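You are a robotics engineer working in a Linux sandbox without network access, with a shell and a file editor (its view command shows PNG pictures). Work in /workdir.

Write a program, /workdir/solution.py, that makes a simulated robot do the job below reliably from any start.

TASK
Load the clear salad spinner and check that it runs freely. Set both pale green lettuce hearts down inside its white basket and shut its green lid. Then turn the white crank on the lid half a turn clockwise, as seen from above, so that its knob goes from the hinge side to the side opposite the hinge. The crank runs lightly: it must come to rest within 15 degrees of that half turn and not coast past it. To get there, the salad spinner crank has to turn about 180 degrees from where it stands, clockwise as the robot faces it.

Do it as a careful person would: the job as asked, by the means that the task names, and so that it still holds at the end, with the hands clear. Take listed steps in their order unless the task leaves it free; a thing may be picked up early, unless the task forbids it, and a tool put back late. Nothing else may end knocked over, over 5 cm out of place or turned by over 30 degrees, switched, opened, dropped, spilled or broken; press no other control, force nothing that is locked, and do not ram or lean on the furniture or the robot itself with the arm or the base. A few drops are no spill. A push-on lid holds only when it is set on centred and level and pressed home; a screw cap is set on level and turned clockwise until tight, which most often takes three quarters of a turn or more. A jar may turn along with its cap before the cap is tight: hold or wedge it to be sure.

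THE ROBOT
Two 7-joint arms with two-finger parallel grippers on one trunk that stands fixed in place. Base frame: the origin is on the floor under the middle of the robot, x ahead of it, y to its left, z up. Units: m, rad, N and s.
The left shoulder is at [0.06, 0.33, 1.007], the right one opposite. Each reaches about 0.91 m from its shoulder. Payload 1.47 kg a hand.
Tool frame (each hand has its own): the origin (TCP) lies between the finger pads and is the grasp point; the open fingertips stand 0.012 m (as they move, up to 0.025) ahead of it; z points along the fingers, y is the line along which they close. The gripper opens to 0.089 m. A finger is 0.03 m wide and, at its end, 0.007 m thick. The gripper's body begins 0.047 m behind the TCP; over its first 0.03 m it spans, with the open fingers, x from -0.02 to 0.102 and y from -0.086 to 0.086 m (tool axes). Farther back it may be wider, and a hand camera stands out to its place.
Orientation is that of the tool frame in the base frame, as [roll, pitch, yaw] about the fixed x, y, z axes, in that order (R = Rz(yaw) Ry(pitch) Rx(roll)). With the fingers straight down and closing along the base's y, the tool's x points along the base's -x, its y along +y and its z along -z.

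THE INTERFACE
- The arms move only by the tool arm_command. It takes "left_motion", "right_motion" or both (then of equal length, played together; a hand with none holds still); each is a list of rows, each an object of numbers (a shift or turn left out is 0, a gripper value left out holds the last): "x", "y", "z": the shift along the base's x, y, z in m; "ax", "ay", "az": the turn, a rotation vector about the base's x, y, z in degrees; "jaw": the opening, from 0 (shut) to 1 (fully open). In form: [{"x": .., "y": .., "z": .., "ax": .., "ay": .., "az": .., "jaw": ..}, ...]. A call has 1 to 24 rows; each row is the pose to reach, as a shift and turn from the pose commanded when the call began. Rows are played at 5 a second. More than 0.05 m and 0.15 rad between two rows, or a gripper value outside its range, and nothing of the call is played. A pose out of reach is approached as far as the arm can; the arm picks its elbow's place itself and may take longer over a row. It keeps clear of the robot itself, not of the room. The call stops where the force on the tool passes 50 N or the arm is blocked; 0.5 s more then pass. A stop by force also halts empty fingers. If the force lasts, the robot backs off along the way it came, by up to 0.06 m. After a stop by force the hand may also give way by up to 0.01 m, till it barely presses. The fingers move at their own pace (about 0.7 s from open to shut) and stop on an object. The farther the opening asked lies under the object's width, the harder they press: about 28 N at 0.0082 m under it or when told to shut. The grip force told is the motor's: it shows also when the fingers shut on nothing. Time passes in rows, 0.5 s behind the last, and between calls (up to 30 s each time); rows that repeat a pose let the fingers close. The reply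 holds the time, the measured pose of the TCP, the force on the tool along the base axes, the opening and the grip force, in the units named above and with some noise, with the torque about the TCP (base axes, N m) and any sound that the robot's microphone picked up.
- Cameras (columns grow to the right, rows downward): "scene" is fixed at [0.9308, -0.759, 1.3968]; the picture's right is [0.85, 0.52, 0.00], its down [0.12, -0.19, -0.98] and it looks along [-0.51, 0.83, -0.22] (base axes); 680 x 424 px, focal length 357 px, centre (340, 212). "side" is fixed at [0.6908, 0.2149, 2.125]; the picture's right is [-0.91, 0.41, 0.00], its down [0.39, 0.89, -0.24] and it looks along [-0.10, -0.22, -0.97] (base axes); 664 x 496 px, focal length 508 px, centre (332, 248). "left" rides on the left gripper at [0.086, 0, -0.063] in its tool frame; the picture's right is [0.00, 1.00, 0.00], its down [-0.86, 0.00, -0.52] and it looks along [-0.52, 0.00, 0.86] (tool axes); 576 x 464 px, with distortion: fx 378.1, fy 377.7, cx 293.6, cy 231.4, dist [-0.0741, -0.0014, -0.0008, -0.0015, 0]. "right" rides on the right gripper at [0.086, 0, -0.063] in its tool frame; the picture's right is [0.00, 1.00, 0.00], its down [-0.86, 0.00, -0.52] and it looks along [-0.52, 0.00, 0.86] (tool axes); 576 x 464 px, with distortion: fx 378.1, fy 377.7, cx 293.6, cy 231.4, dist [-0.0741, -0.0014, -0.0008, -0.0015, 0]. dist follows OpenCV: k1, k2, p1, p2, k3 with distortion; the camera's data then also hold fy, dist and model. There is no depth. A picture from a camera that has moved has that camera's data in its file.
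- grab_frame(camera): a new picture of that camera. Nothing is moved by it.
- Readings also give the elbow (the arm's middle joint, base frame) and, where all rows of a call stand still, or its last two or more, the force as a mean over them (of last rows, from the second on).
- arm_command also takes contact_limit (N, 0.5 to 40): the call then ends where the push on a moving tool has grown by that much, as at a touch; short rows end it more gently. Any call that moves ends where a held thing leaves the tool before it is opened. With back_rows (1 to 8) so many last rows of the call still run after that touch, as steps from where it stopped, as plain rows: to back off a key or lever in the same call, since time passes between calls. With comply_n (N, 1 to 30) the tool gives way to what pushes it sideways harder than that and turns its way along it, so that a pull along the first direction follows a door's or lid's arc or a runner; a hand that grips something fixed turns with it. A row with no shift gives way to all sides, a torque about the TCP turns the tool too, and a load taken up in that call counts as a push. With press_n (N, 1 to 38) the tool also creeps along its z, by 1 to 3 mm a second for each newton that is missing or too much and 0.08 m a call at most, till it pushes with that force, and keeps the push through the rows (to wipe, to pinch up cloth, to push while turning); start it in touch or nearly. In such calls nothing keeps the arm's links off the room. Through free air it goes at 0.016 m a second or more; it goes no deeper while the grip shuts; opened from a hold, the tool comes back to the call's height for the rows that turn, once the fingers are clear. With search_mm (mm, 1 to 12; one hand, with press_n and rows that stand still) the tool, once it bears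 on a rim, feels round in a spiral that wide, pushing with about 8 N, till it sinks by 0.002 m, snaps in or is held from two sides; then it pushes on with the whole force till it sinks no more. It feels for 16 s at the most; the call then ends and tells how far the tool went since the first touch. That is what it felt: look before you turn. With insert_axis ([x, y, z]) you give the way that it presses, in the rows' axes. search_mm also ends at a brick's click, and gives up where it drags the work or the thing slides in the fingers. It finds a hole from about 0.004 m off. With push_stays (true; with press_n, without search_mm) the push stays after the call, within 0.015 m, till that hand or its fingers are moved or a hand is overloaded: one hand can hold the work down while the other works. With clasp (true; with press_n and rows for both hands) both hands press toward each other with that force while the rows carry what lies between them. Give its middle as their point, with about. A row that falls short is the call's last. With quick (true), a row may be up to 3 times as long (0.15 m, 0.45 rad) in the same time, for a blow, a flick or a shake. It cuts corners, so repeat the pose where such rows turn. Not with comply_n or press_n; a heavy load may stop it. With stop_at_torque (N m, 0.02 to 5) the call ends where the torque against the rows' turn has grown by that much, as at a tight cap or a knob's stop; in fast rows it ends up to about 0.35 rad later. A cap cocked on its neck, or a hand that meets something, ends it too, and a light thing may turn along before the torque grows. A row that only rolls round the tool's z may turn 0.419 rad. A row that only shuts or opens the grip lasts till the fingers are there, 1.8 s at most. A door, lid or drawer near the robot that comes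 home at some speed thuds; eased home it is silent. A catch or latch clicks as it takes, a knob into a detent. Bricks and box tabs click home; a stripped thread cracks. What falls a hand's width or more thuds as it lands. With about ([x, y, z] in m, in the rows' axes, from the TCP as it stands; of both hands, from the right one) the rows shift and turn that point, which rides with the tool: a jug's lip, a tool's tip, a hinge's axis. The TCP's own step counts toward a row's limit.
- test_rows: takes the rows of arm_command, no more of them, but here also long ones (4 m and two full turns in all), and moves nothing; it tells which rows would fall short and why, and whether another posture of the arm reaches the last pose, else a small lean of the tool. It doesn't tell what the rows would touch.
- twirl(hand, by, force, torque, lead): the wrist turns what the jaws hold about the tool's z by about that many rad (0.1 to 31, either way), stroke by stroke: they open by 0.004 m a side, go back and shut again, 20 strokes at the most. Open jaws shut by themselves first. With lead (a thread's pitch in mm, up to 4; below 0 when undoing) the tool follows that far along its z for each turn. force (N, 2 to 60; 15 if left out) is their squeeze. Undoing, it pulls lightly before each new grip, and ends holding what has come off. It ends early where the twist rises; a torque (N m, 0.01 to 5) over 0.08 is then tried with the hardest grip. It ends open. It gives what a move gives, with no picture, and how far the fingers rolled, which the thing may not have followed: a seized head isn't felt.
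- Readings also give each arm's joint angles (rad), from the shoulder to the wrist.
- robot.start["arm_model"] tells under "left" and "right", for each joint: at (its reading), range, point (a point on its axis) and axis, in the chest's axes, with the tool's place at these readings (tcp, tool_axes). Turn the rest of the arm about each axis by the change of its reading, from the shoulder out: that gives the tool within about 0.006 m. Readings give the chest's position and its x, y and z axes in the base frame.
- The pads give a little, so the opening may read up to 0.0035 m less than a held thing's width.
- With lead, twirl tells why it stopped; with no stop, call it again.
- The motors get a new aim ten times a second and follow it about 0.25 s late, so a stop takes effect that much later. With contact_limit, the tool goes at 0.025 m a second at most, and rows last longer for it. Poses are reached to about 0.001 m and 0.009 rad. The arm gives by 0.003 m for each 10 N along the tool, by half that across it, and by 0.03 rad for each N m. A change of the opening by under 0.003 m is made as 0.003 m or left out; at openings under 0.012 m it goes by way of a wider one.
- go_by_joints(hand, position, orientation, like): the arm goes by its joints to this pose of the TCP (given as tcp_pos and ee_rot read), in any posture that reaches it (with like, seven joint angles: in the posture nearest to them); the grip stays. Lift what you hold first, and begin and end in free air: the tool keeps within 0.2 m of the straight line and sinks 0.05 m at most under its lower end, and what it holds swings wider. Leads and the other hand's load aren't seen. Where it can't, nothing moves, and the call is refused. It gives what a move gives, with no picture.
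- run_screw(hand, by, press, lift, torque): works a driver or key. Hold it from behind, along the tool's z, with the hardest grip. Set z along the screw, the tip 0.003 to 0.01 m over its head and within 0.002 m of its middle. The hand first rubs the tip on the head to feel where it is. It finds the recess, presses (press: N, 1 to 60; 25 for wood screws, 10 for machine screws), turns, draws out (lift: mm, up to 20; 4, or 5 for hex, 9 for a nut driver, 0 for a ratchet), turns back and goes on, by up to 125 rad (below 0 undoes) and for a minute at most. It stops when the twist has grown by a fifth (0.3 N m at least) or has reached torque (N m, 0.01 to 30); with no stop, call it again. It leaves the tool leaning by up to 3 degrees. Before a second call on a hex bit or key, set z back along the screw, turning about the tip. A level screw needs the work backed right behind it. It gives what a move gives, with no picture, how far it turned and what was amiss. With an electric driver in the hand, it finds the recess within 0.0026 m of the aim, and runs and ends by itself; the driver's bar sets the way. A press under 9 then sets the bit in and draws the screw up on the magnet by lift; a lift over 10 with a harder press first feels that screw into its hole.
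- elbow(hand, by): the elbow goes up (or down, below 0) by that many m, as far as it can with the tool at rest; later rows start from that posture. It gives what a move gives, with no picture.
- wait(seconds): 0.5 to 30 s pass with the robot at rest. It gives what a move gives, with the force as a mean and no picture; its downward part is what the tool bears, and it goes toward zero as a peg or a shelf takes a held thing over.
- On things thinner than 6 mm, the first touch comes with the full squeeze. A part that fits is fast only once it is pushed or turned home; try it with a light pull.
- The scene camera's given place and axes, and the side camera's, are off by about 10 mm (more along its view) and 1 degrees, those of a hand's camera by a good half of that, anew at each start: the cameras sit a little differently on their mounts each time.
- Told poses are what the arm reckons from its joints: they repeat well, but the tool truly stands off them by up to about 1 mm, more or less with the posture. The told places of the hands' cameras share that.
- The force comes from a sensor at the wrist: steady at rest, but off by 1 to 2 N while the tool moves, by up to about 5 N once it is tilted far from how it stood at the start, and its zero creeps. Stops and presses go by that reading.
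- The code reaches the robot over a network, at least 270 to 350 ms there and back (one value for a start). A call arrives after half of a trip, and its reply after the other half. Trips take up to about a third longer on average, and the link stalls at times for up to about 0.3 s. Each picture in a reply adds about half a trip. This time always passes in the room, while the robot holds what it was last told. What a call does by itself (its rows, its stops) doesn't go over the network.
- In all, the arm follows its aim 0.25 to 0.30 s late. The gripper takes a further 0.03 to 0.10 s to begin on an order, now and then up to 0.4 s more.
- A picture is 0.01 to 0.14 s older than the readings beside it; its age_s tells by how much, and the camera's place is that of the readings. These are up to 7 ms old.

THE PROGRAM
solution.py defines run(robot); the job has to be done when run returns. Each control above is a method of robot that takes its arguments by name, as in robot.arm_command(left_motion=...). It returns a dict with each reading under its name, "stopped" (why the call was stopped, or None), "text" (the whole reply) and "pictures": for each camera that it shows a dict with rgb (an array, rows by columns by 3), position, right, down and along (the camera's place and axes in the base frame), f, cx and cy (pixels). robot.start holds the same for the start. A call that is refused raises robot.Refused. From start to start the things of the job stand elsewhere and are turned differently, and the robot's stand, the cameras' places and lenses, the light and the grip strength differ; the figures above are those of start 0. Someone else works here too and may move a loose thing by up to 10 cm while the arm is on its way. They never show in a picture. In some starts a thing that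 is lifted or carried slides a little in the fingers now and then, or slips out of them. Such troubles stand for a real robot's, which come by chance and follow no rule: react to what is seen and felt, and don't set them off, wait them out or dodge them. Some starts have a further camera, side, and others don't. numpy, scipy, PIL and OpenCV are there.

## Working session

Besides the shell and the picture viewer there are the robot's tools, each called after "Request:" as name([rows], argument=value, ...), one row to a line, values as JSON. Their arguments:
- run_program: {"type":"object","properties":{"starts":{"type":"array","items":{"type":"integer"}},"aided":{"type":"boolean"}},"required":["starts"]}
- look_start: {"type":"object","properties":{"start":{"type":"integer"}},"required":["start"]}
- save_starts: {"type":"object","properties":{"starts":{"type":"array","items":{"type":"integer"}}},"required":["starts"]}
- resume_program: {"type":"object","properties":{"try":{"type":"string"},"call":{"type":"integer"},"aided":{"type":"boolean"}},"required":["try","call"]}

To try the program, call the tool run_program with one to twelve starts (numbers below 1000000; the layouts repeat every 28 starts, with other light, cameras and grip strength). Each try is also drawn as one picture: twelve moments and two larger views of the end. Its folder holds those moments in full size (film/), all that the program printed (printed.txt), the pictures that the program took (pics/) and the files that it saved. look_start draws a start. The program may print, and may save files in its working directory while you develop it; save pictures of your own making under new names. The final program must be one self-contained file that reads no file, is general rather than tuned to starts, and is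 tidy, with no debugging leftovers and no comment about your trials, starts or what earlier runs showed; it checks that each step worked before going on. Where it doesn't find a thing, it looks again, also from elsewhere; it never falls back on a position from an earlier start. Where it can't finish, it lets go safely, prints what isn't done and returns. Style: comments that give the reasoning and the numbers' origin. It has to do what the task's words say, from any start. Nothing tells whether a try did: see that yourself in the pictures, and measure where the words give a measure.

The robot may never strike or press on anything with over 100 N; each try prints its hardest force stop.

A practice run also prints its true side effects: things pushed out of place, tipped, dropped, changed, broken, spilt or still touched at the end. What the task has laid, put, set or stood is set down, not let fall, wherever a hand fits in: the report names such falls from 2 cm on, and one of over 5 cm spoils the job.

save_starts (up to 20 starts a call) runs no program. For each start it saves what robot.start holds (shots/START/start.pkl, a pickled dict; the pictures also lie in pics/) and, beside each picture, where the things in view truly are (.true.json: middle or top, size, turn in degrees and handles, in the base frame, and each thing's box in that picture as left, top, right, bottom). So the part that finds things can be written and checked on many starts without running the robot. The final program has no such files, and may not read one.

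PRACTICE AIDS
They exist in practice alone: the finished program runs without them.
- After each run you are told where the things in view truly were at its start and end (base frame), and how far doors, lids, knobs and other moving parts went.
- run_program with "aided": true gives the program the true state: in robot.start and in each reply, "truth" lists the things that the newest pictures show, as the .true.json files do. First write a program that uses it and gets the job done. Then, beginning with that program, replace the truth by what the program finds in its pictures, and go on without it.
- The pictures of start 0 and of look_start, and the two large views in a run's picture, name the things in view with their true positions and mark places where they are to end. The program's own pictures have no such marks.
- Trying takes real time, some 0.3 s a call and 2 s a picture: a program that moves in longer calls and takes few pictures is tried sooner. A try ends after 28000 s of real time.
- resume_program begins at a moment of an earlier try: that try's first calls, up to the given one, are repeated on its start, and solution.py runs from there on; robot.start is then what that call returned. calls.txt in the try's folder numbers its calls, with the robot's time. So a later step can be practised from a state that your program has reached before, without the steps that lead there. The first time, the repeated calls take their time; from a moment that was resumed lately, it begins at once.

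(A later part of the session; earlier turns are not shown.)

View /workdir/runs/015_start1/film.png

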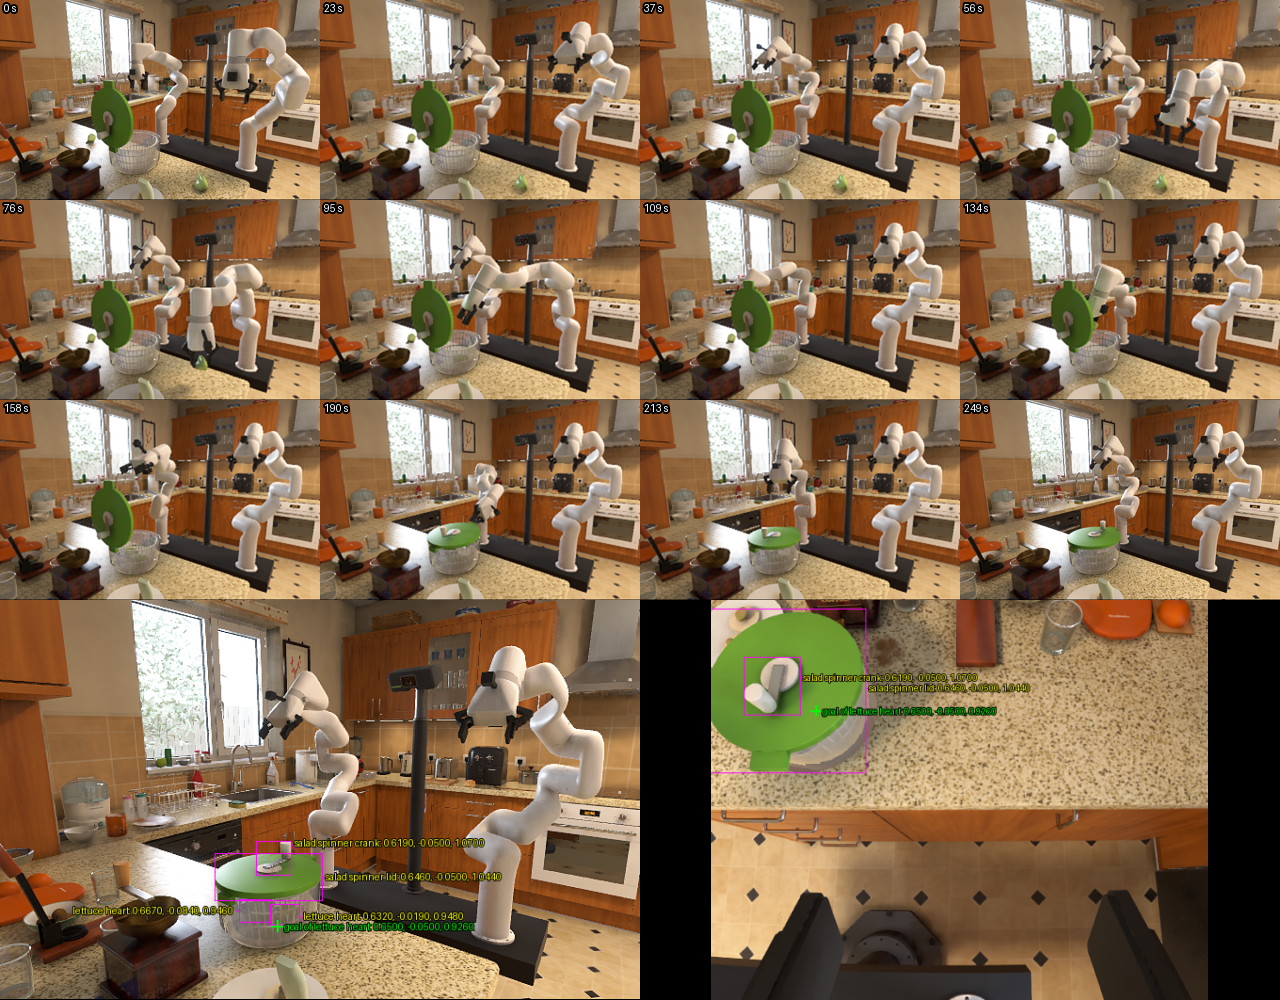

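```bash
cd /workdir && grep -v "test every\| look " runs/015_start1/log.txt | cut -c1-190 | sed -n '15,200p'
```

```text
   # track [ 0.6508 -0.0492 -0.7306 90.1154]
23 arm L 10  t 53.9 p [0.587, 0.2866, 1.1031] F [0.0, -0.5, 0.4] w 0.0888 0.1 q [0.7, -0.3, -0.6, 2.1, -0.2, 0.7, 0.2]
   # heart [0.6296 0.2828 0.9316] 0.0026887603791976855 True 0.001155519968903244
   # grasp left [ 0.63    0.2805  0.9381  7.6604  6.4279 40.    ] [ 0.62    0.2722  1.012   7.6604  6.4279 40.    ] 0.06444451643356798 10 0
27 arm L 10  t 59.1 p [0.621, 0.2733, 1.0134] F [0.0, 0.0, 0.2] w 0.064 0.0 q [0.6, 0.2, -0.6, 1.7, -0.0, 1.1, 0.8]
   # still 1.0 0.9612403100775194
29 arm L 8 {'contact_limit': 2.5} t 64.2 p [0.63, 0.2796, 0.9379] F [0.0, -0.1, 0.3] w 0.064 0.0 q [0.7, 0.3, -0.6, 1.8, 0.1, 0.9, 0.8]
   # still 1.0 0.8682170542635659
31 arm L 1  t 66.3 p [0.6302, 0.2795, 0.9374] F [-0.1, 0.1, 0.1] w 0.0608 0.0 q [0.7, 0.3, -0.6, 1.8, 0.1, 0.9, 0.8]
32 arm L 1  t 67.8 p [0.6302, 0.2795, 0.9375] F [-0.1, 0.0, 0.1] w 0.0579 0.1 q [0.7, 0.3, -0.6, 1.8, 0.1, 0.9, 0.8]
33 arm L 1  t 69.4 p [0.6302, 0.2795, 0.9375] F [0.0, 0.0, 0.1] w 0.0547 0.1 q [0.7, 0.3, -0.6, 1.8, 0.1, 0.9, 0.8]
34 arm L 1  t 71.0 p [0.6302, 0.2795, 0.9375] F [-0.1, 0.1, 0.1] w 0.052 0.0 q [0.7, 0.3, -0.6, 1.8, 0.1, 0.9, 0.8]
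35 arm L 1  t 72.1 p [0.6302, 0.2796, 0.9375] F [-0.2, 0.2, 0.2] w 0.0499 1.9 q [0.7, 0.3, -0.6, 1.8, 0.1, 0.9, 0.8]
36 arm L 1  t 73.2 p [0.6302, 0.2795, 0.9375] F [-0.2, 0.2, 0.3] w 0.0499 1.7 q [0.7, 0.3, -0.6, 1.8, 0.1, 0.9, 0.8]
37 arm L 1  t 74.4 p [0.6302, 0.2795, 0.9377] F [-0.3, 0.1, 0.4] w 0.0496 5.7 q [0.7, 0.3, -0.6, 1.8, 0.1, 0.9, 0.8]
38 arm L 6  t 76.4 p [0.62, 0.272, 1.0117] F [-0.1, 0.0, -0.9] w 0.0496 5.4 q [0.7, 0.2, -0.6, 1.7, 0.0, 1.1, 0.8]
   # shaft [  0.6488  -0.021    1.0974  13.8859  -1.5947 -47.698 ] [  0.6488  -0.021    0.9574   4.4376   4.0382 -47.698 ]
41 arm L 14  t 81.6 p [0.6487, -0.0206, 1.0975] F [-0.1, 0.1, -0.5] w 0.0496 5.9 q [0.7, 0.7, -0.2, 0.8, 0.0, 1.5, -0.3]
42 arm L 17 {'contact_limit': 2} t 88.5 p [0.6494, -0.021, 0.955] F [-0.1, -0.1, 0.1] w 0.0496 6.4 q [0.7, 0.9, -0.3, 0.9, 0.1, 1.4, -0.3] stopped in row 17 (left hand): the force on the too
   # landed -0.0023754469670793643
43 arm L 1  t 89.8 p [0.6485, -0.0216, 0.9551] F [0.0, 0.1, 0.0] w 0.0595 0.1 q [0.7, 0.8, -0.3, 0.9, 0.1, 1.4, -0.3]
44 arm L 11  t 92.8 p [0.6488, -0.0212, 1.0975] F [0.1, -0.1, -0.3] w 0.0595 0.0 q [0.7, 0.7, -0.2, 0.7, 0.1, 1.5, -0.3]
46 arm L 5  t 95.1 p [0.6159, -0.026, 1.1273] F [0.0, 0.0, -0.2] w 0.0888 0.0 q [0.8, 0.2, -0.3, 1.5, 0.1, 0.9, -0.1]
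   # inside [(array([ 0.652 , -0.0154,  0.9476]), np.float64(0.0025743116503648147))]
49 arm L 13  t 99.6 p [0.3305, 0.3294, 1.3598] F [0.5, -0.4, 0.1] w 0.0888 0.0 q [0.6, -0.9, -0.1, 1.9, -0.4, 1.5, 0.4]
51 arm R 9  t 102.6 p [0.5423, -0.111, 1.278] F [0.2, 0.2, 0.1] w 0.0888 0.1 q [-0.3, -0.5, 0.7, 2.4, 0.3, -0.4, 0.1]
   # track [ 0.6507 -0.0479 -1.101  90.1921]
54 arm R 12  t 107.2 p [0.5878, -0.4379, 1.1031] F [-0.1, 0.1, 0.3] w 0.0888 0.1 q [-0.1, -0.2, -0.1, 2.1, -0.0, 0.7, 0.0]
   # heart [ 0.6284 -0.4435  0.9316] 0.002817951822017177 True 0.0017958041470093567
   # grasp right [ 0.6267 -0.443   0.9388  8.6603  5.     30.    ] [ 0.6154 -0.4495  1.0127  8.6603  5.     30.    ] 0.05976273553692225 10 0
58 arm R 9  t 112.1 p [0.616, -0.4491, 1.0123] F [0.3, -0.3, 0.2] w 0.06 0.0 q [-0.1, 0.2, -0.1, 1.7, 0.2, 1.1, -0.9]
   # still 1.0 1.0
60 arm R 8 {'contact_limit': 2.5} t 116.3 p [0.6262, -0.4425, 0.9384] F [0.2, -0.2, 0.1] w 0.06 0.1 q [-0.1, 0.3, -0.1, 1.8, 0.2, 0.9, -0.9]
   # still 0.9649805447470817 0.9919354838709677
62 arm R 1  t 118.4 p [0.6261, -0.4427, 0.9386] F [0.1, -0.3, 0.0] w 0.0568 0.1 q [-0.1, 0.3, -0.1, 1.8, 0.2, 0.9, -0.9]
63 arm R 1  t 120.0 p [0.6261, -0.4427, 0.9386] F [0.1, -0.2, 0.1] w 0.0541 0.0 q [-0.1, 0.3, -0.1, 1.8, 0.2, 0.9, -0.9]
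64 arm R 1  t 121.6 p [0.6261, -0.4427, 0.9386] F [0.0, -0.3, 0.0] w 0.0509 0.1 q [-0.1, 0.3, -0.1, 1.8, 0.2, 0.9, -0.9]
65 arm R 1  t 123.2 p [0.6261, -0.4427, 0.9386] F [0.0, -0.4, 0.0] w 0.048 0.0 q [-0.1, 0.3, -0.1, 1.8, 0.2, 0.9, -0.9]
66 arm R 1  t 124.2 p [0.6261, -0.4427, 0.9387] F [0.3, -0.4, 0.1] w 0.0448 0.0 q [-0.1, 0.3, -0.1, 1.8, 0.2, 0.9, -0.9]
67 arm R 1  t 125.8 p [0.6261, -0.4428, 0.9388] F [0.2, -0.4, 0.3] w 0.0435 5.5 q [-0.1, 0.3, -0.1, 1.8, 0.2, 0.9, -0.9]
68 arm R 5  t 127.7 p [0.616, -0.45, 1.0126] F [0.0, -0.4, -0.9] w 0.0435 5.6 q [-0.1, 0.2, -0.1, 1.7, 0.2, 1.1, -0.9]
   # shaft [  0.644   -0.0827   1.098   10.0997 -16.934  -79.4735] [  0.644   -0.0827   0.958    3.6538 -19.6634 -79.4735]
71 arm R 18  t 134.0 p [0.6439, -0.0819, 1.0976] F [0.3, -0.4, -0.5] w 0.0432 4.4 q [0.6, 0.7, -0.1, 0.7, -0.3, 1.7, 1.8]
72 arm R 17 {'contact_limit': 2} t 140.9 p [0.6435, -0.0827, 0.9572] F [-0.2, -0.1, 0.4] w 0.0432 4.6 q [0.6, 0.7, -0.1, 1.1, -0.3, 1.5, 1.9] stopped in row 17 (right hand): the force on the
   # landed -0.0008286521827876037
73 arm R 1  t 142.2 p [0.6436, -0.083, 0.9572] F [-0.2, -0.5, 0.2] w 0.0541 0.1 q [0.6, 0.7, -0.1, 1.1, -0.3, 1.5, 1.9]
74 arm R 10  t 145.0 p [0.6445, -0.0834, 1.0985] F [0.2, 0.1, 0.5] w 0.0541 0.1 q [0.6, 0.7, -0.1, 0.7, -0.3, 1.7, 1.8]
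76 arm R 19  t 150.1 p [0.6133, -0.0645, 1.1271] F [0.4, -0.4, -0.1] w 0.0888 0.1 q [0.3, 0.1, 0.1, 1.7, -0.0, 0.8, 0.0]
   # inside [(array([ 0.651 , -0.0524,  0.9476]), np.float64(0.005734717811751559))]
79 arm R 10  t 154.2 p [0.5426, -0.1098, 1.2764] F [0.5, -0.3, 0.0] w 0.0888 0.1 q [-0.6, -0.6, 0.8, 2.4, -0.4, -0.5, 0.8]
   # track [ 0.6504 -0.0482 -1.0934 90.1333]
82 arm R 6  t 157.8 p [0.6639, -0.0481, 1.3555] F [0.6, 0.5, -0.5] w 0.08 0.1 q [-1.5, -0.3, 1.8, 1.4, -0.4, 0.6, 0.7]
   # track [ 0.6509 -0.0507 -0.0624 89.7257]
84 arm R 2  t 159.7 p [0.7291, -0.0514, 1.3307] F [0.7, 0.0, -0.1] w 0.08 0.0 q [-1.9, -0.5, 2.1, 1.3, -0.1, 0.5, 0.5]
85 arm R 5 {'contact_limit': 4} t 162.6 p [0.7761, -0.0494, 1.3149] F [0.5, 0.2, 0.2] w 0.08 0.0 q [-2.2, -0.6, 2.2, 1.0, 0.1, 0.5, 0.5]
86 arm R 1  t 164.4 p [0.7761, -0.0503, 1.3151] F [0.3, -0.1, 0.5] w 0.056 16.1 q [-2.2, -0.6, 2.2, 1.0, 0.1, 0.5, 0.5]
87 arm R 10  t 167.2 p [0.6382, -0.05, 1.2789] F [-1.2, 1.8, 3.3] w 0.056 16.6 q [-1.2, -0.8, 1.3, 2.0, -0.2, -0.2, 0.9]
88 arm R 1  t 168.9 p [0.6384, -0.0497, 1.2781] F [0.6, 0.0, -0.3] w 0.0765 0.0 q [-1.2, -0.8, 1.3, 2.0, -0.2, -0.2, 0.9]
89 arm R 5  t 170.8 p [0.5524, -0.052, 1.2769] F [0.7, 0.6, -0.2] w 0.0765 0.1 q [-0.9, -0.9, 1.1, 2.2, -0.1, -0.1, 0.9]
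91 arm R 6  t 173.2 p [0.5132, -0.1026, 1.323] F [0.4, 0.3, 0.0] w 0.0888 0.0 q [0.0, -0.6, 0.3, 2.2, -0.1, 0.2, 0.3]
   # track [ 0.6535 -0.0511 -0.4947 58.8491]
94 arm R 14  t 178.3 p [0.5436, -0.0503, 1.3366] F [0.3, -0.5, -0.1] w 0.06 0.0 q [0.1, -0.2, 0.5, 1.6, -0.6, 0.9, -0.7]
   # track [ 0.6533 -0.0499 -0.6568 58.9089]
96 arm R 11 {'contact_limit': 4} t 183.9 p [0.6285, -0.0498, 1.2837] F [0.2, -0.4, 0.4] w 0.06 0.0 q [0.1, 0.0, 0.5, 1.6, -0.8, 0.8, -0.6]
97 arm R 1  t 185.4 p [0.6284, -0.0494, 1.2832] F [0.7, -0.2, 0.2] w 0.0301 0.1 q [0.1, 0.0, 0.5, 1.6, -0.8, 0.8, -0.6]
98 arm R 17  t 189.8 p [0.4969, -0.0487, 1.0868] F [0.6, -0.2, -1.4] w 0.0301 0.6 q [0.1, -0.4, 0.6, 2.3, -1.0, 0.5, -0.1]
99 arm R 5  t 191.7 p [0.4957, -0.0479, 1.0653] F [0.7, -0.4, -0.3] w 0.0301 0.1 q [0.0, -0.3, 0.6, 2.4, -1.1, 0.4, 0.0]
100 arm R 1  t 192.9 p [0.4955, -0.048, 1.0649] F [0.7, -0.4, -0.3] w 0.0547 0.1 q [0.0, -0.3, 0.6, 2.4, -1.1, 0.4, 0.0]
101 arm R 4  t 194.6 p [0.4271, -0.0474, 1.1073] F [0.7, 0.0, -0.1] w 0.0547 0.1 q [0.2, -0.6, 0.5, 2.5, -0.8, 0.6, -0.2]
103 arm R 13  t 198.4 p [0.5639, -0.0713, 1.2955] F [0.6, -0.4, 0.5] w 0.0888 0.1 q [0.2, -0.1, 0.3, 1.5, -0.2, 1.0, 0.3]
   # track [ 0.6508 -0.0507 -0.0168  3.0449]
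106 arm R 13  t 203.3 p [0.5494, -0.0497, 1.1195] F [-0.3, -0.4, 0.8] w 0.0 23.0 q [0.3, 0.4, 0.3, 1.1, -0.1, 1.6, 0.1]
107 arm R 5 {'contact_limit': 3} t 206.3 p [0.5513, -0.0516, 1.0767] F [0.1, -0.1, 0.4] w 0.0 22.4 q [0.3, 0.3, 0.3, 1.3, -0.1, 1.5, 0.1] heard: click stopped in row 5 (right hand): the forc
108 arm R 6 {'press_n': 10} t 208.3 p [0.5512, -0.0516, 1.0765] F [-2.1, -2.0, 10.3] w 0.0 21.8 q [0.3, 0.3, 0.3, 1.3, -0.1, 1.5, 0.1]
   # press 10 -0.0011690462076203723 
109 arm R 3  t 209.8 p [0.5512, -0.0505, 1.1104] F [0.0, -0.3, -0.4] w 0.0 22.9 q [0.3, 0.4, 0.3, 1.2, -0.1, 1.6, 0.1]
111 arm R 11  t 213.2 p [0.5936, -0.0685, 1.2546] F [0.0, 0.0, 0.4] w 0.0888 0.1 q [0.2, 0.1, 0.3, 1.3, -0.0, 1.2, 0.0]
   # track [ 0.651  -0.0507 -0.8332  0.5072]
   # knob -0.1583664894411865 -0.6748001750852097
   # stroke right [  0.707   -0.0526   1.1087  18.3813   7.8821 167.8416] [ 0.5913 -0.0452  1.1095  0.      0.     12.1668] 0.03696262914406077
115 arm R 20  t 220.1 p [0.7044, -0.064, 1.1676] F [-0.1, -0.1, 0.7] w 0.0568 0.1 q [0.2, 0.6, 0.5, 0.8, -0.3, 1.3, -2.4]
116 arm R 7 {'contact_limit': 3} t 223.3 p [0.7073, -0.0528, 1.1076] F [0.4, -0.1, -0.3] w 0.0568 0.0 q [0.2, 0.6, 0.5, 0.9, -0.3, 1.3, -2.4]
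117 arm R 1  t 224.6 p [0.7076, -0.053, 1.1081] F [0.5, -0.3, -0.2] w 0.0368 0.0 q [0.2, 0.7, 0.5, 0.9, -0.3, 1.3, -2.4]
118 arm R 20 {'contact_limit': 10} t 229.4 p [0.6772, -0.1044, 1.1093] F [0.4, 0.1, 0.1] w 0.0368 0.0 q [0.2, 0.6, 0.3, 0.8, -0.2, 1.6, -1.6]
119 arm R 20 {'contact_limit': 10} t 234.3 p [0.6181, -0.1002, 1.109] F [-0.1, -0.1, 0.1] w 0.0368 0.1 q [0.3, 0.6, 0.2, 0.9, -0.1, 1.7, -0.7]
120 arm R 20 {'contact_limit': 10} t 239.3 p [0.5909, -0.0452, 1.1094] F [0.2, -0.5, -0.5] w 0.0368 0.1 q [0.4, 0.6, 0.1, 0.9, -0.1, 1.7, 0.3]
121 arm R 1  t 240.8 p [0.591, -0.0454, 1.1102] F [0.3, -0.4, -0.1] w 0.0568 0.0 q [0.4, 0.6, 0.1, 0.9, -0.1, 1.7, 0.3]
122 arm R 4  t 242.4 p [0.5918, -0.0453, 1.17] F [0.3, -0.1, -0.4] w 0.0568 0.1 q [0.4, 0.5, 0.1, 0.8, -0.1, 1.7, 0.3]
124 arm R 6  t 244.8 p [0.593, -0.069, 1.2545] F [0.8, -0.4, -0.5] w 0.0888 0.1 q [0.4, 0.1, 0.1, 1.3, -0.0, 1.2, 0.0]
   # track [ 0.6507 -0.0511 -0.7801  0.4878]
   # knob 179.88696304157406 179.3328997350302
127 arm R 10  t 249.1 p [0.3302, -0.33, 1.3595] F [0.2, -0.7, 0.3] w 0.0888 0.1 q [0.2, -0.9, -0.0, 1.9, -0.1, 1.4, 0.1]
```

```bash
cd /workdir; ls; ls dev dev/parts runs; wc -l dev/parts/* dev/sol.py; cat solution.py; cat dev/build.py; cat dev/wrap.py
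```

```text
dev
pics
runs
shots
solution.py
start0
view
dev:
__pycache__
build.py
cam.py
data.py
devsolution.py
montage.py
o1.py
o2.py
parts
runmont.py
sol.py
t_cal.py
t_col.py
t_dims.py
t_glass.py
t_per.py
wrap.py
xlib.py

dev/parts:
00_head.py
10_camera.py
20_spinner.py
30_hearts.py
50_arm.py
60_plan.py
70_job.py

runs:
003_start0
004_start0
005_start0
006_start0
007_start0
008_start18
008_start20
008_start25
008_start27
008_start3
008_start8
009_start0
010_start0
011_start1
011_start10
011_start13
011_start16
011_start19
011_start2
011_start4
011_start7
012_start0
012_start20
013_start20
013_start27
014_start27
015_start1
    43 dev/parts/00_head.py
   174 dev/parts/10_camera.py
   200 dev/parts/20_spinner.py
   127 dev/parts/30_hearts.py
   162 dev/parts/50_arm.py
   228 dev/parts/60_plan.py
   450 dev/parts/70_job.py
  1384 dev/sol.py
  2768 total
import sys; sys.path.insert(0,'/workdir/dev')
import numpy as np
np.set_printoptions(precision=4,suppress=True,linewidth=250)
import sol, wrap as W
def run(robot):
    r=W.Spy(robot); sol.note=r.note
    try: sol.run(r)
    finally: r.save()
import glob
s=''.join(open(f).read() for f in sorted(glob.glob('/workdir/dev/parts/*.py')))
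open('/workdir/dev/sol.py','w').write(s.rstrip()+'\n')
"""dev only: logs every call of the robot to files in the run's folder"""
import pickle, time, numpy as np
class Spy:
    def __init__(s,robot):
        s._r=robot; s.start=robot.start; s.Refused=robot.Refused; s.pics=[]; s.last=dict(robot.start); s.f=open('log.txt','w'); s.n=0
        s.truth=robot.start.get('truth')
        for h in ('left','right'):
            if h in robot.start.get('pictures',{}): s.pics.append(dict(cam=h,pic=robot.start['pictures'][h],truth=s.truth,last={k:v for k,v in robot.start.items() if k not in('pictures','truth')},n=0))
    def note(s,*a):
        print('   #',*a,file=s.f,flush=True)
    def save(s): pickle.dump(s.pics,open('log.pkl','wb'))
    def __getattr__(s,name):
        fn=getattr(s._r,name)
        def call(**kw):
            s.n+=1
            try: r=fn(**kw)
            except Exception as e:
                print(s.n,name,'REFUSED',e,file=s.f,flush=True); raise
            if 'truth' in r: s.truth=r['truth']
            if name=='grab_frame':
                c=kw['camera']; s.pics.append(dict(cam=c,pic=r['pictures'][c],truth=r.get('truth'),last={k:v for k,v in s.last.items() if k not in('pictures','truth')},n=s.n))
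                print(s.n,'look',c,'#',len(s.pics)-1,file=s.f,flush=True)
            elif name=='test_rows': print(s.n,'test',r['text'][:300].replace('\n',' | '),file=s.f,flush=True)
            else:
                s.last.update(r)
                h='left' if 'left_motion' in kw or kw.get('hand')=='left' else 'right'
                opt={k:v for k,v in kw.items() if not k.endswith('_motion') and k not in('position','orientation','like')}
                rows=kw.get(h+'_motion',[])
                ex=[l for l in r['text'].split('\n') if not l.startswith(('time','left_','right_','chest','left joints','right joints','stops so far'))]
                print(s.n,name[:3],h[0].upper(),len(rows),opt or '','t',r['time'],'p',r[h+'_tcp_pos'],'F',r[h+'_ft_force'],'w',r[h+'_width'],r[h+'_gripper_force'],'q',np.round(r[h+'_joint angles'],1).tolist(),*[e[:110] for e in ex],file=s.f,flush=True)
            return r
        return call
```

```bash
cd /workdir; cat dev/parts/00_head* dev/parts/10_camera* 
```

```text
"""Load the salad spinner with both lettuce hearts, shut its lid and give the crank half a turn."""
import contextlib
import itertools
from collections import namedtuple

import cv2
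import numpy as np
from scipy.ndimage import distance_transform_edt, map_coordinates
from scipy.optimize import least_squares
from scipy.spatial.transform import Rotation

HANDS = ('left', 'right')
UP = np.array([0.0, 0.0, 1.0])
FULL_OPENING = 0.089
HOVER = 0.075  # the last stretch to a heart, gone slowly; its start has the fingertips 0.035 m over the heart

# The hand camera's place and axes (right, down, along) in the tool frame, from the robot's description.
CAMERA_PLACE = np.array([0.086, 0.0, -0.063])
CAMERA_AXES = np.array([[0, 1, 0], [-0.855, 0, -0.519], [-0.519, 0, 0.855]]).T

COUNTER_GUESS = 0.91  # a kitchen counter's usual height; refitted from the pictures
COUNTER_TINT = np.array([1.0, 0.86, 0.62])  # its beige, hue 38 degrees: the pictures' white balance
PLAN_AREA = ((-0.1, 1.15), (-1.0, 1.0))  # x and y that the arms can reach, with a border
PLAN_STEP = 0.0016  # about one pixel of a hand camera at 0.6 m
MATCH_BACK = 8  # how many earlier pictures a new one is matched with

# The spinner's make, measured in calibrated pictures; heights are above the counter (m).
FLOOR_HEIGHT = 0.016  # the basket's floor
BOWL_SECTION = ((0, 0.016), (0.083, 0.016), (0.102, 0.112), (0.12, 0.125), (0.1, 0))  # radius, height
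PIVOT_OFFSET, PIVOT_HEIGHT = 0.128, 0.13  # the hinge's axis, from the centre
LID_RADIUS, LID_FACES = 0.124, (-0.004, 0.009)  # faces: from the plane through the hinge's axis
TAB_END, TAB_WIDTH, TAB_FACES = 0.279, 0.056, (-0.003, 0.007)  # the handle opposite the hinge
LID_TOP = 0.143  # the middle of the shut lid, which is a little domed
CRANK_RADIUS, CRANK_ARM_HEIGHT = 0.06, 0.159
KNOB_WIDTH, KNOB_TOP = 0.026, 0.197
HEART_RADIUS, HEART_LENGTH = 0.022, 0.085


def tip_length(opening):
    """How far the fingertips stand ahead of the TCP: the fingers swing on links, 12 mm when open."""
    return float(np.interp(opening, [0, 0.05, 0.068, 0.089], [0.025, 0.022, 0.019, 0.012]))


# ---------------------------------------------------------------- pictures

class Room:
    """What all pictures share: the counter's height and colour, and each hand camera's mount error."""

    def __init__(self):
        self.counter = COUNTER_GUESS
        self.mount = {hand: np.zeros(6) for hand in HANDS}  # shift (m) and turn (rad), camera axes
        self.matches = []  # (view, view, rays in the first, rays in the second)
        self.views = []
        self.tints = {hand: [] for hand in HANDS}  # colours of matched patches, which are counter

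    def balance(self, hand):
        """Channel gains that give the counter the same colour whatever the camera's cast."""
        if not self.tints[hand]:
            return np.ones(3, np.float32)
        tints = np.array(self.tints[hand])
        return np.float32(COUNTER_TINT / np.median(tints / tints[:, :1], axis=0))

    def add(self, view):
        """Match the counter's speckle with earlier pictures and refit the mounts and the height."""
        for other in self.views[-MATCH_BACK:]:
            spots, shifts = match_speckle(view.plan(), other.plan())
            if len(spots) >= 6:
                rays = view.from_plan(spots), other.from_plan(spots + shifts)
                self.matches.append((view, other, *rays))
                for one, its_rays in zip((view, other), rays):
                    tints = one.sample(cv2.blur(one.rgb, (15, 15)), one.meet(its_rays, self.counter))
                    self.tints[one.hand] += [t for t in tints.astype(float) if 60 < t[0] < 225]
        self.views.append(view)
        if not self.matches:
            return

        def misfit(x):
            self.mount = {'left': x[:6], 'right': x[6:12]}
            self.counter = COUNTER_GUESS + x[12]
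            gaps = np.concatenate([(a.meet(ra, self.counter) - b.meet(rb, self.counter))[:, :2].ravel()
                                   for a, b, ra, rb in self.matches]) / 0.001
            # Cauchy weighting drops matches on things that lie above the counter.  The priors are
            # the stated mount errors (6 mm, 0.6 degrees); 3 is for the patches' shared pose error.
            return np.r_[np.sign(gaps) * np.sqrt(np.log1p(gaps ** 2)),
                         3 * x / np.r_[([0.006] * 3 + [0.01] * 3) * 2, 0.02]]

        x = np.r_[self.mount['left'], self.mount['right'], self.counter - COUNTER_GUESS]
        misfit(least_squares(misfit, x, x_scale=0.005, max_nfev=25).x)


class View:
    """One picture of a hand camera; all geometry uses the room's current mount correction."""

    def __init__(self, room, hand, picture, opening):
        self.room, self.hand, self.opening = room, hand, opening
        self.rgb = np.ascontiguousarray(picture['rgb'], np.uint8)
        self.told_place = np.array(picture['position'], float)
        self.told_axes = np.array([picture['right'], picture['down'], picture['along']], float).T
        self.lens = np.array([[picture['f'], 0, picture['cx']],
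                              [0, picture.get('fy', picture['f']), picture['cy']], [0, 0, 1]], float)
        self.dist = np.array(picture.get('dist', np.zeros(5)), float)
        self.clear = self.beside_fingers()
        self.flat = None

    def pose(self):
        mount = self.room.mount[self.hand]
        return self.told_place + self.told_axes @ mount[:3], self.told_axes @ cv2.Rodrigues(mount[3:])[0]

    def local(self, points):
        place, axes = self.pose()
        return (np.asarray(points, float) - place) @ axes

    def through_lens(self, local):
        """Pixels of points in camera axes; those behind the camera land far outside the picture."""
        ahead = np.maximum(local[..., 2], 1e-3)
        x, y = local[..., 0] / ahead, local[..., 1] / ahead
        k1, k2, p1, p2, k3 = self.dist
        r2 = np.minimum(x * x + y * y, 2.0)  # the lens model folds back beyond the field of view
        scale = 1 + r2 * (k1 + r2 * (k2 + r2 * k3))
        edge = np.clip(x, -2, 2), np.clip(y, -2, 2)
        u = x * scale + 2 * p1 * edge[0] * edge[1] + p2 * (r2 + 2 * edge[0] ** 2)
        v = y * scale + 2 * p2 * edge[0] * edge[1] + p1 * (r2 + 2 * edge[1] ** 2)
        return np.stack([u * self.lens[0, 0] + self.lens[0, 2], v * self.lens[1, 1] + self.lens[1, 2]], -1)

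    def pixels(self, points):
        return self.through_lens(self.local(points))

    def rays(self, pixels):
        """Rays of pixels, in camera axes."""
        flat = cv2.undistortPoints(np.asarray(pixels, float).reshape(-1, 1, 2), self.lens, self.dist)
        return np.c_[flat.reshape(-1, 2), np.ones(len(flat))]

    def meet(self, rays, height):
        """Where rays meet the level plane at this height."""
        place, axes = self.pose()
        ways = rays @ axes.T
        return place + ways * ((height - place[2]) / np.minimum(ways[:, 2:], -1e-3))

    def sample(self, image, points, outside=0):
        """Values of a picture-sized array at the pixels of these points."""
        u, v = np.rint(self.pixels(points)).astype(int).T
        inside = (u >= 0) & (u < image.shape[1]) & (v >= 0) & (v < image.shape[0])
        values = np.full((len(u),) + image.shape[2:], outside, image.dtype)
        values[inside] = image[v[inside], u[inside]]
        return values

    def beside_fingers(self):
        """Mask of the pixels that the hand's own fingers don't cover."""
        clear = np.ones(self.rgb.shape[:2], np.uint8)
        for side in (-1, 1):
            corners = np.array([(x, side * (self.opening / 2 + y), z) for x in (-0.015, 0.015) for y, z in (
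                (0, tip_length(self.opening)), (0.008, tip_length(self.opening)), (0, -0.04), (0.035, -0.04))])
            outline = self.through_lens((corners - CAMERA_PLACE) @ CAMERA_AXES)
            cv2.fillConvexPoly(clear, cv2.convexHull(outline.astype(np.int32)), 0)
        # 25 px cover the mount error at the fingers' distance.
        dark = cv2.cvtColor(self.rgb, cv2.COLOR_RGB2HSV)[..., 1] < 110
        near = cv2.erode(clear, np.ones((51, 51), np.uint8)) == 0
        dark &= self.rgb.max(2) < 150
        fingers = cv2.morphologyEx((near & dark).astype(np.uint8), cv2.MORPH_OPEN, np.ones((7, 7), np.uint8))
        return cv2.dilate(fingers, np.ones((11, 11), np.uint8)) == 0

    def colours(self, blur=1.0):
        """Hue (degrees), saturation and value, with the camera's colour cast taken out."""
        rgb = cv2.GaussianBlur(self.rgb.astype(np.float32) / 255, (0, 0), blur) * self.room.balance(self.hand)
        return cv2.split(cv2.cvtColor(rgb, cv2.COLOR_RGB2HSV))

    def plan(self):
        """The counter's speckle seen from straight above, with a mask of where this picture shows it."""
        if self.flat is None:
            xs, ys = (np.arange(low, high, PLAN_STEP) for low, high in PLAN_AREA)
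            points = np.stack(np.broadcast_arrays(xs[None, :], ys[:, None], self.room.counter), -1)
            local = self.local(points)
            where = self.through_lens(local).astype(np.float32)
            grey = cv2.GaussianBlur(np.log(self.rgb[..., 1:].mean(2, dtype=np.float32) + 10), (0, 0), 0.7)
            flat = cv2.remap(grey, where, None, cv2.INTER_LINEAR)
            seen = cv2.remap(self.clear.astype(np.uint8), where, None, cv2.INTER_NEAREST) > 0
            # Beyond 0.8 m a pixel is larger than a speck.
            seen &= np.linalg.norm(local, axis=2) < 0.8
            flat = cv2.GaussianBlur(flat, (0, 0), 0.7) - cv2.GaussianBlur(flat, (0, 0), 3)
            self.flat = np.clip(flat, -0.15, 0.15), seen
            self.flat_pose = self.pose(), self.room.counter
        return self.flat

    def from_plan(self, spots):
        """Rays (camera axes) of spots given in the pixels of this picture's plan."""
        (place, axes), height = self.flat_pose
        points = np.c_[spots * PLAN_STEP + [PLAN_AREA[0][0], PLAN_AREA[1][0]], np.full(len(spots), height)]
        return (points - place) @ axes


def match_speckle(first, second, half=12, reach=14):
    """Patch centres in the first plan and their shifts in the second (pixels of PLAN_STEP)."""
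    (a, seen_a), (b, seen_b) = first, second
    size = 2 * (half + reach) + 1
    both = cv2.erode((seen_a & seen_b).astype(np.uint8), np.ones((2 * half + 9,) * 2, np.uint8))
    rows, cols = np.nonzero(both[size:-size:2 * half, size:-size:2 * half])
    spots, shifts = [], []
    for v, u in zip(size + 2 * half * rows, size + 2 * half * cols):
        patch = a[v - half:v + half + 1, u - half:u + half + 1]
        if np.median(np.abs(patch)) < 0.012:  # plain surfaces and lone edges match anywhere
            continue
        area = b[v - half - reach:v + half + reach + 1, u - half - reach:u + half + reach + 1]
        score = cv2.matchTemplate(area, patch, cv2.TM_CCOEFF_NORMED)
        _, best, _, (i, j) = cv2.minMaxLoc(score)
        if best < 0.65 or min(i, j) == 0 or max(i, j) == 2 * reach:
            continue
        peak = [0.5 * (lo - hi) / (lo + hi - 2 * best - 1e-9)
                for lo, hi in ((score[j, i - 1], score[j, i + 1]), (score[j - 1, i], score[j + 1, i]))]
        score[max(j - 3, 0):j + 4, max(i - 3, 0):i + 4] = 0
        if score.max() < best - 0.2:
            spots.append((u, v))
            shifts.append((i - reach + peak[0], j - reach + peak[1]))
    # No more than 40 a pair, so that one pair's pose error can't outweigh the rest.
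    keep = np.unique(np.linspace(0, len(spots) - 1, min(len(spots), 40)).astype(int))
    return np.array(spots, float).reshape(-1, 2)[keep], np.array(shifts, float).reshape(-1, 2)[keep]
```

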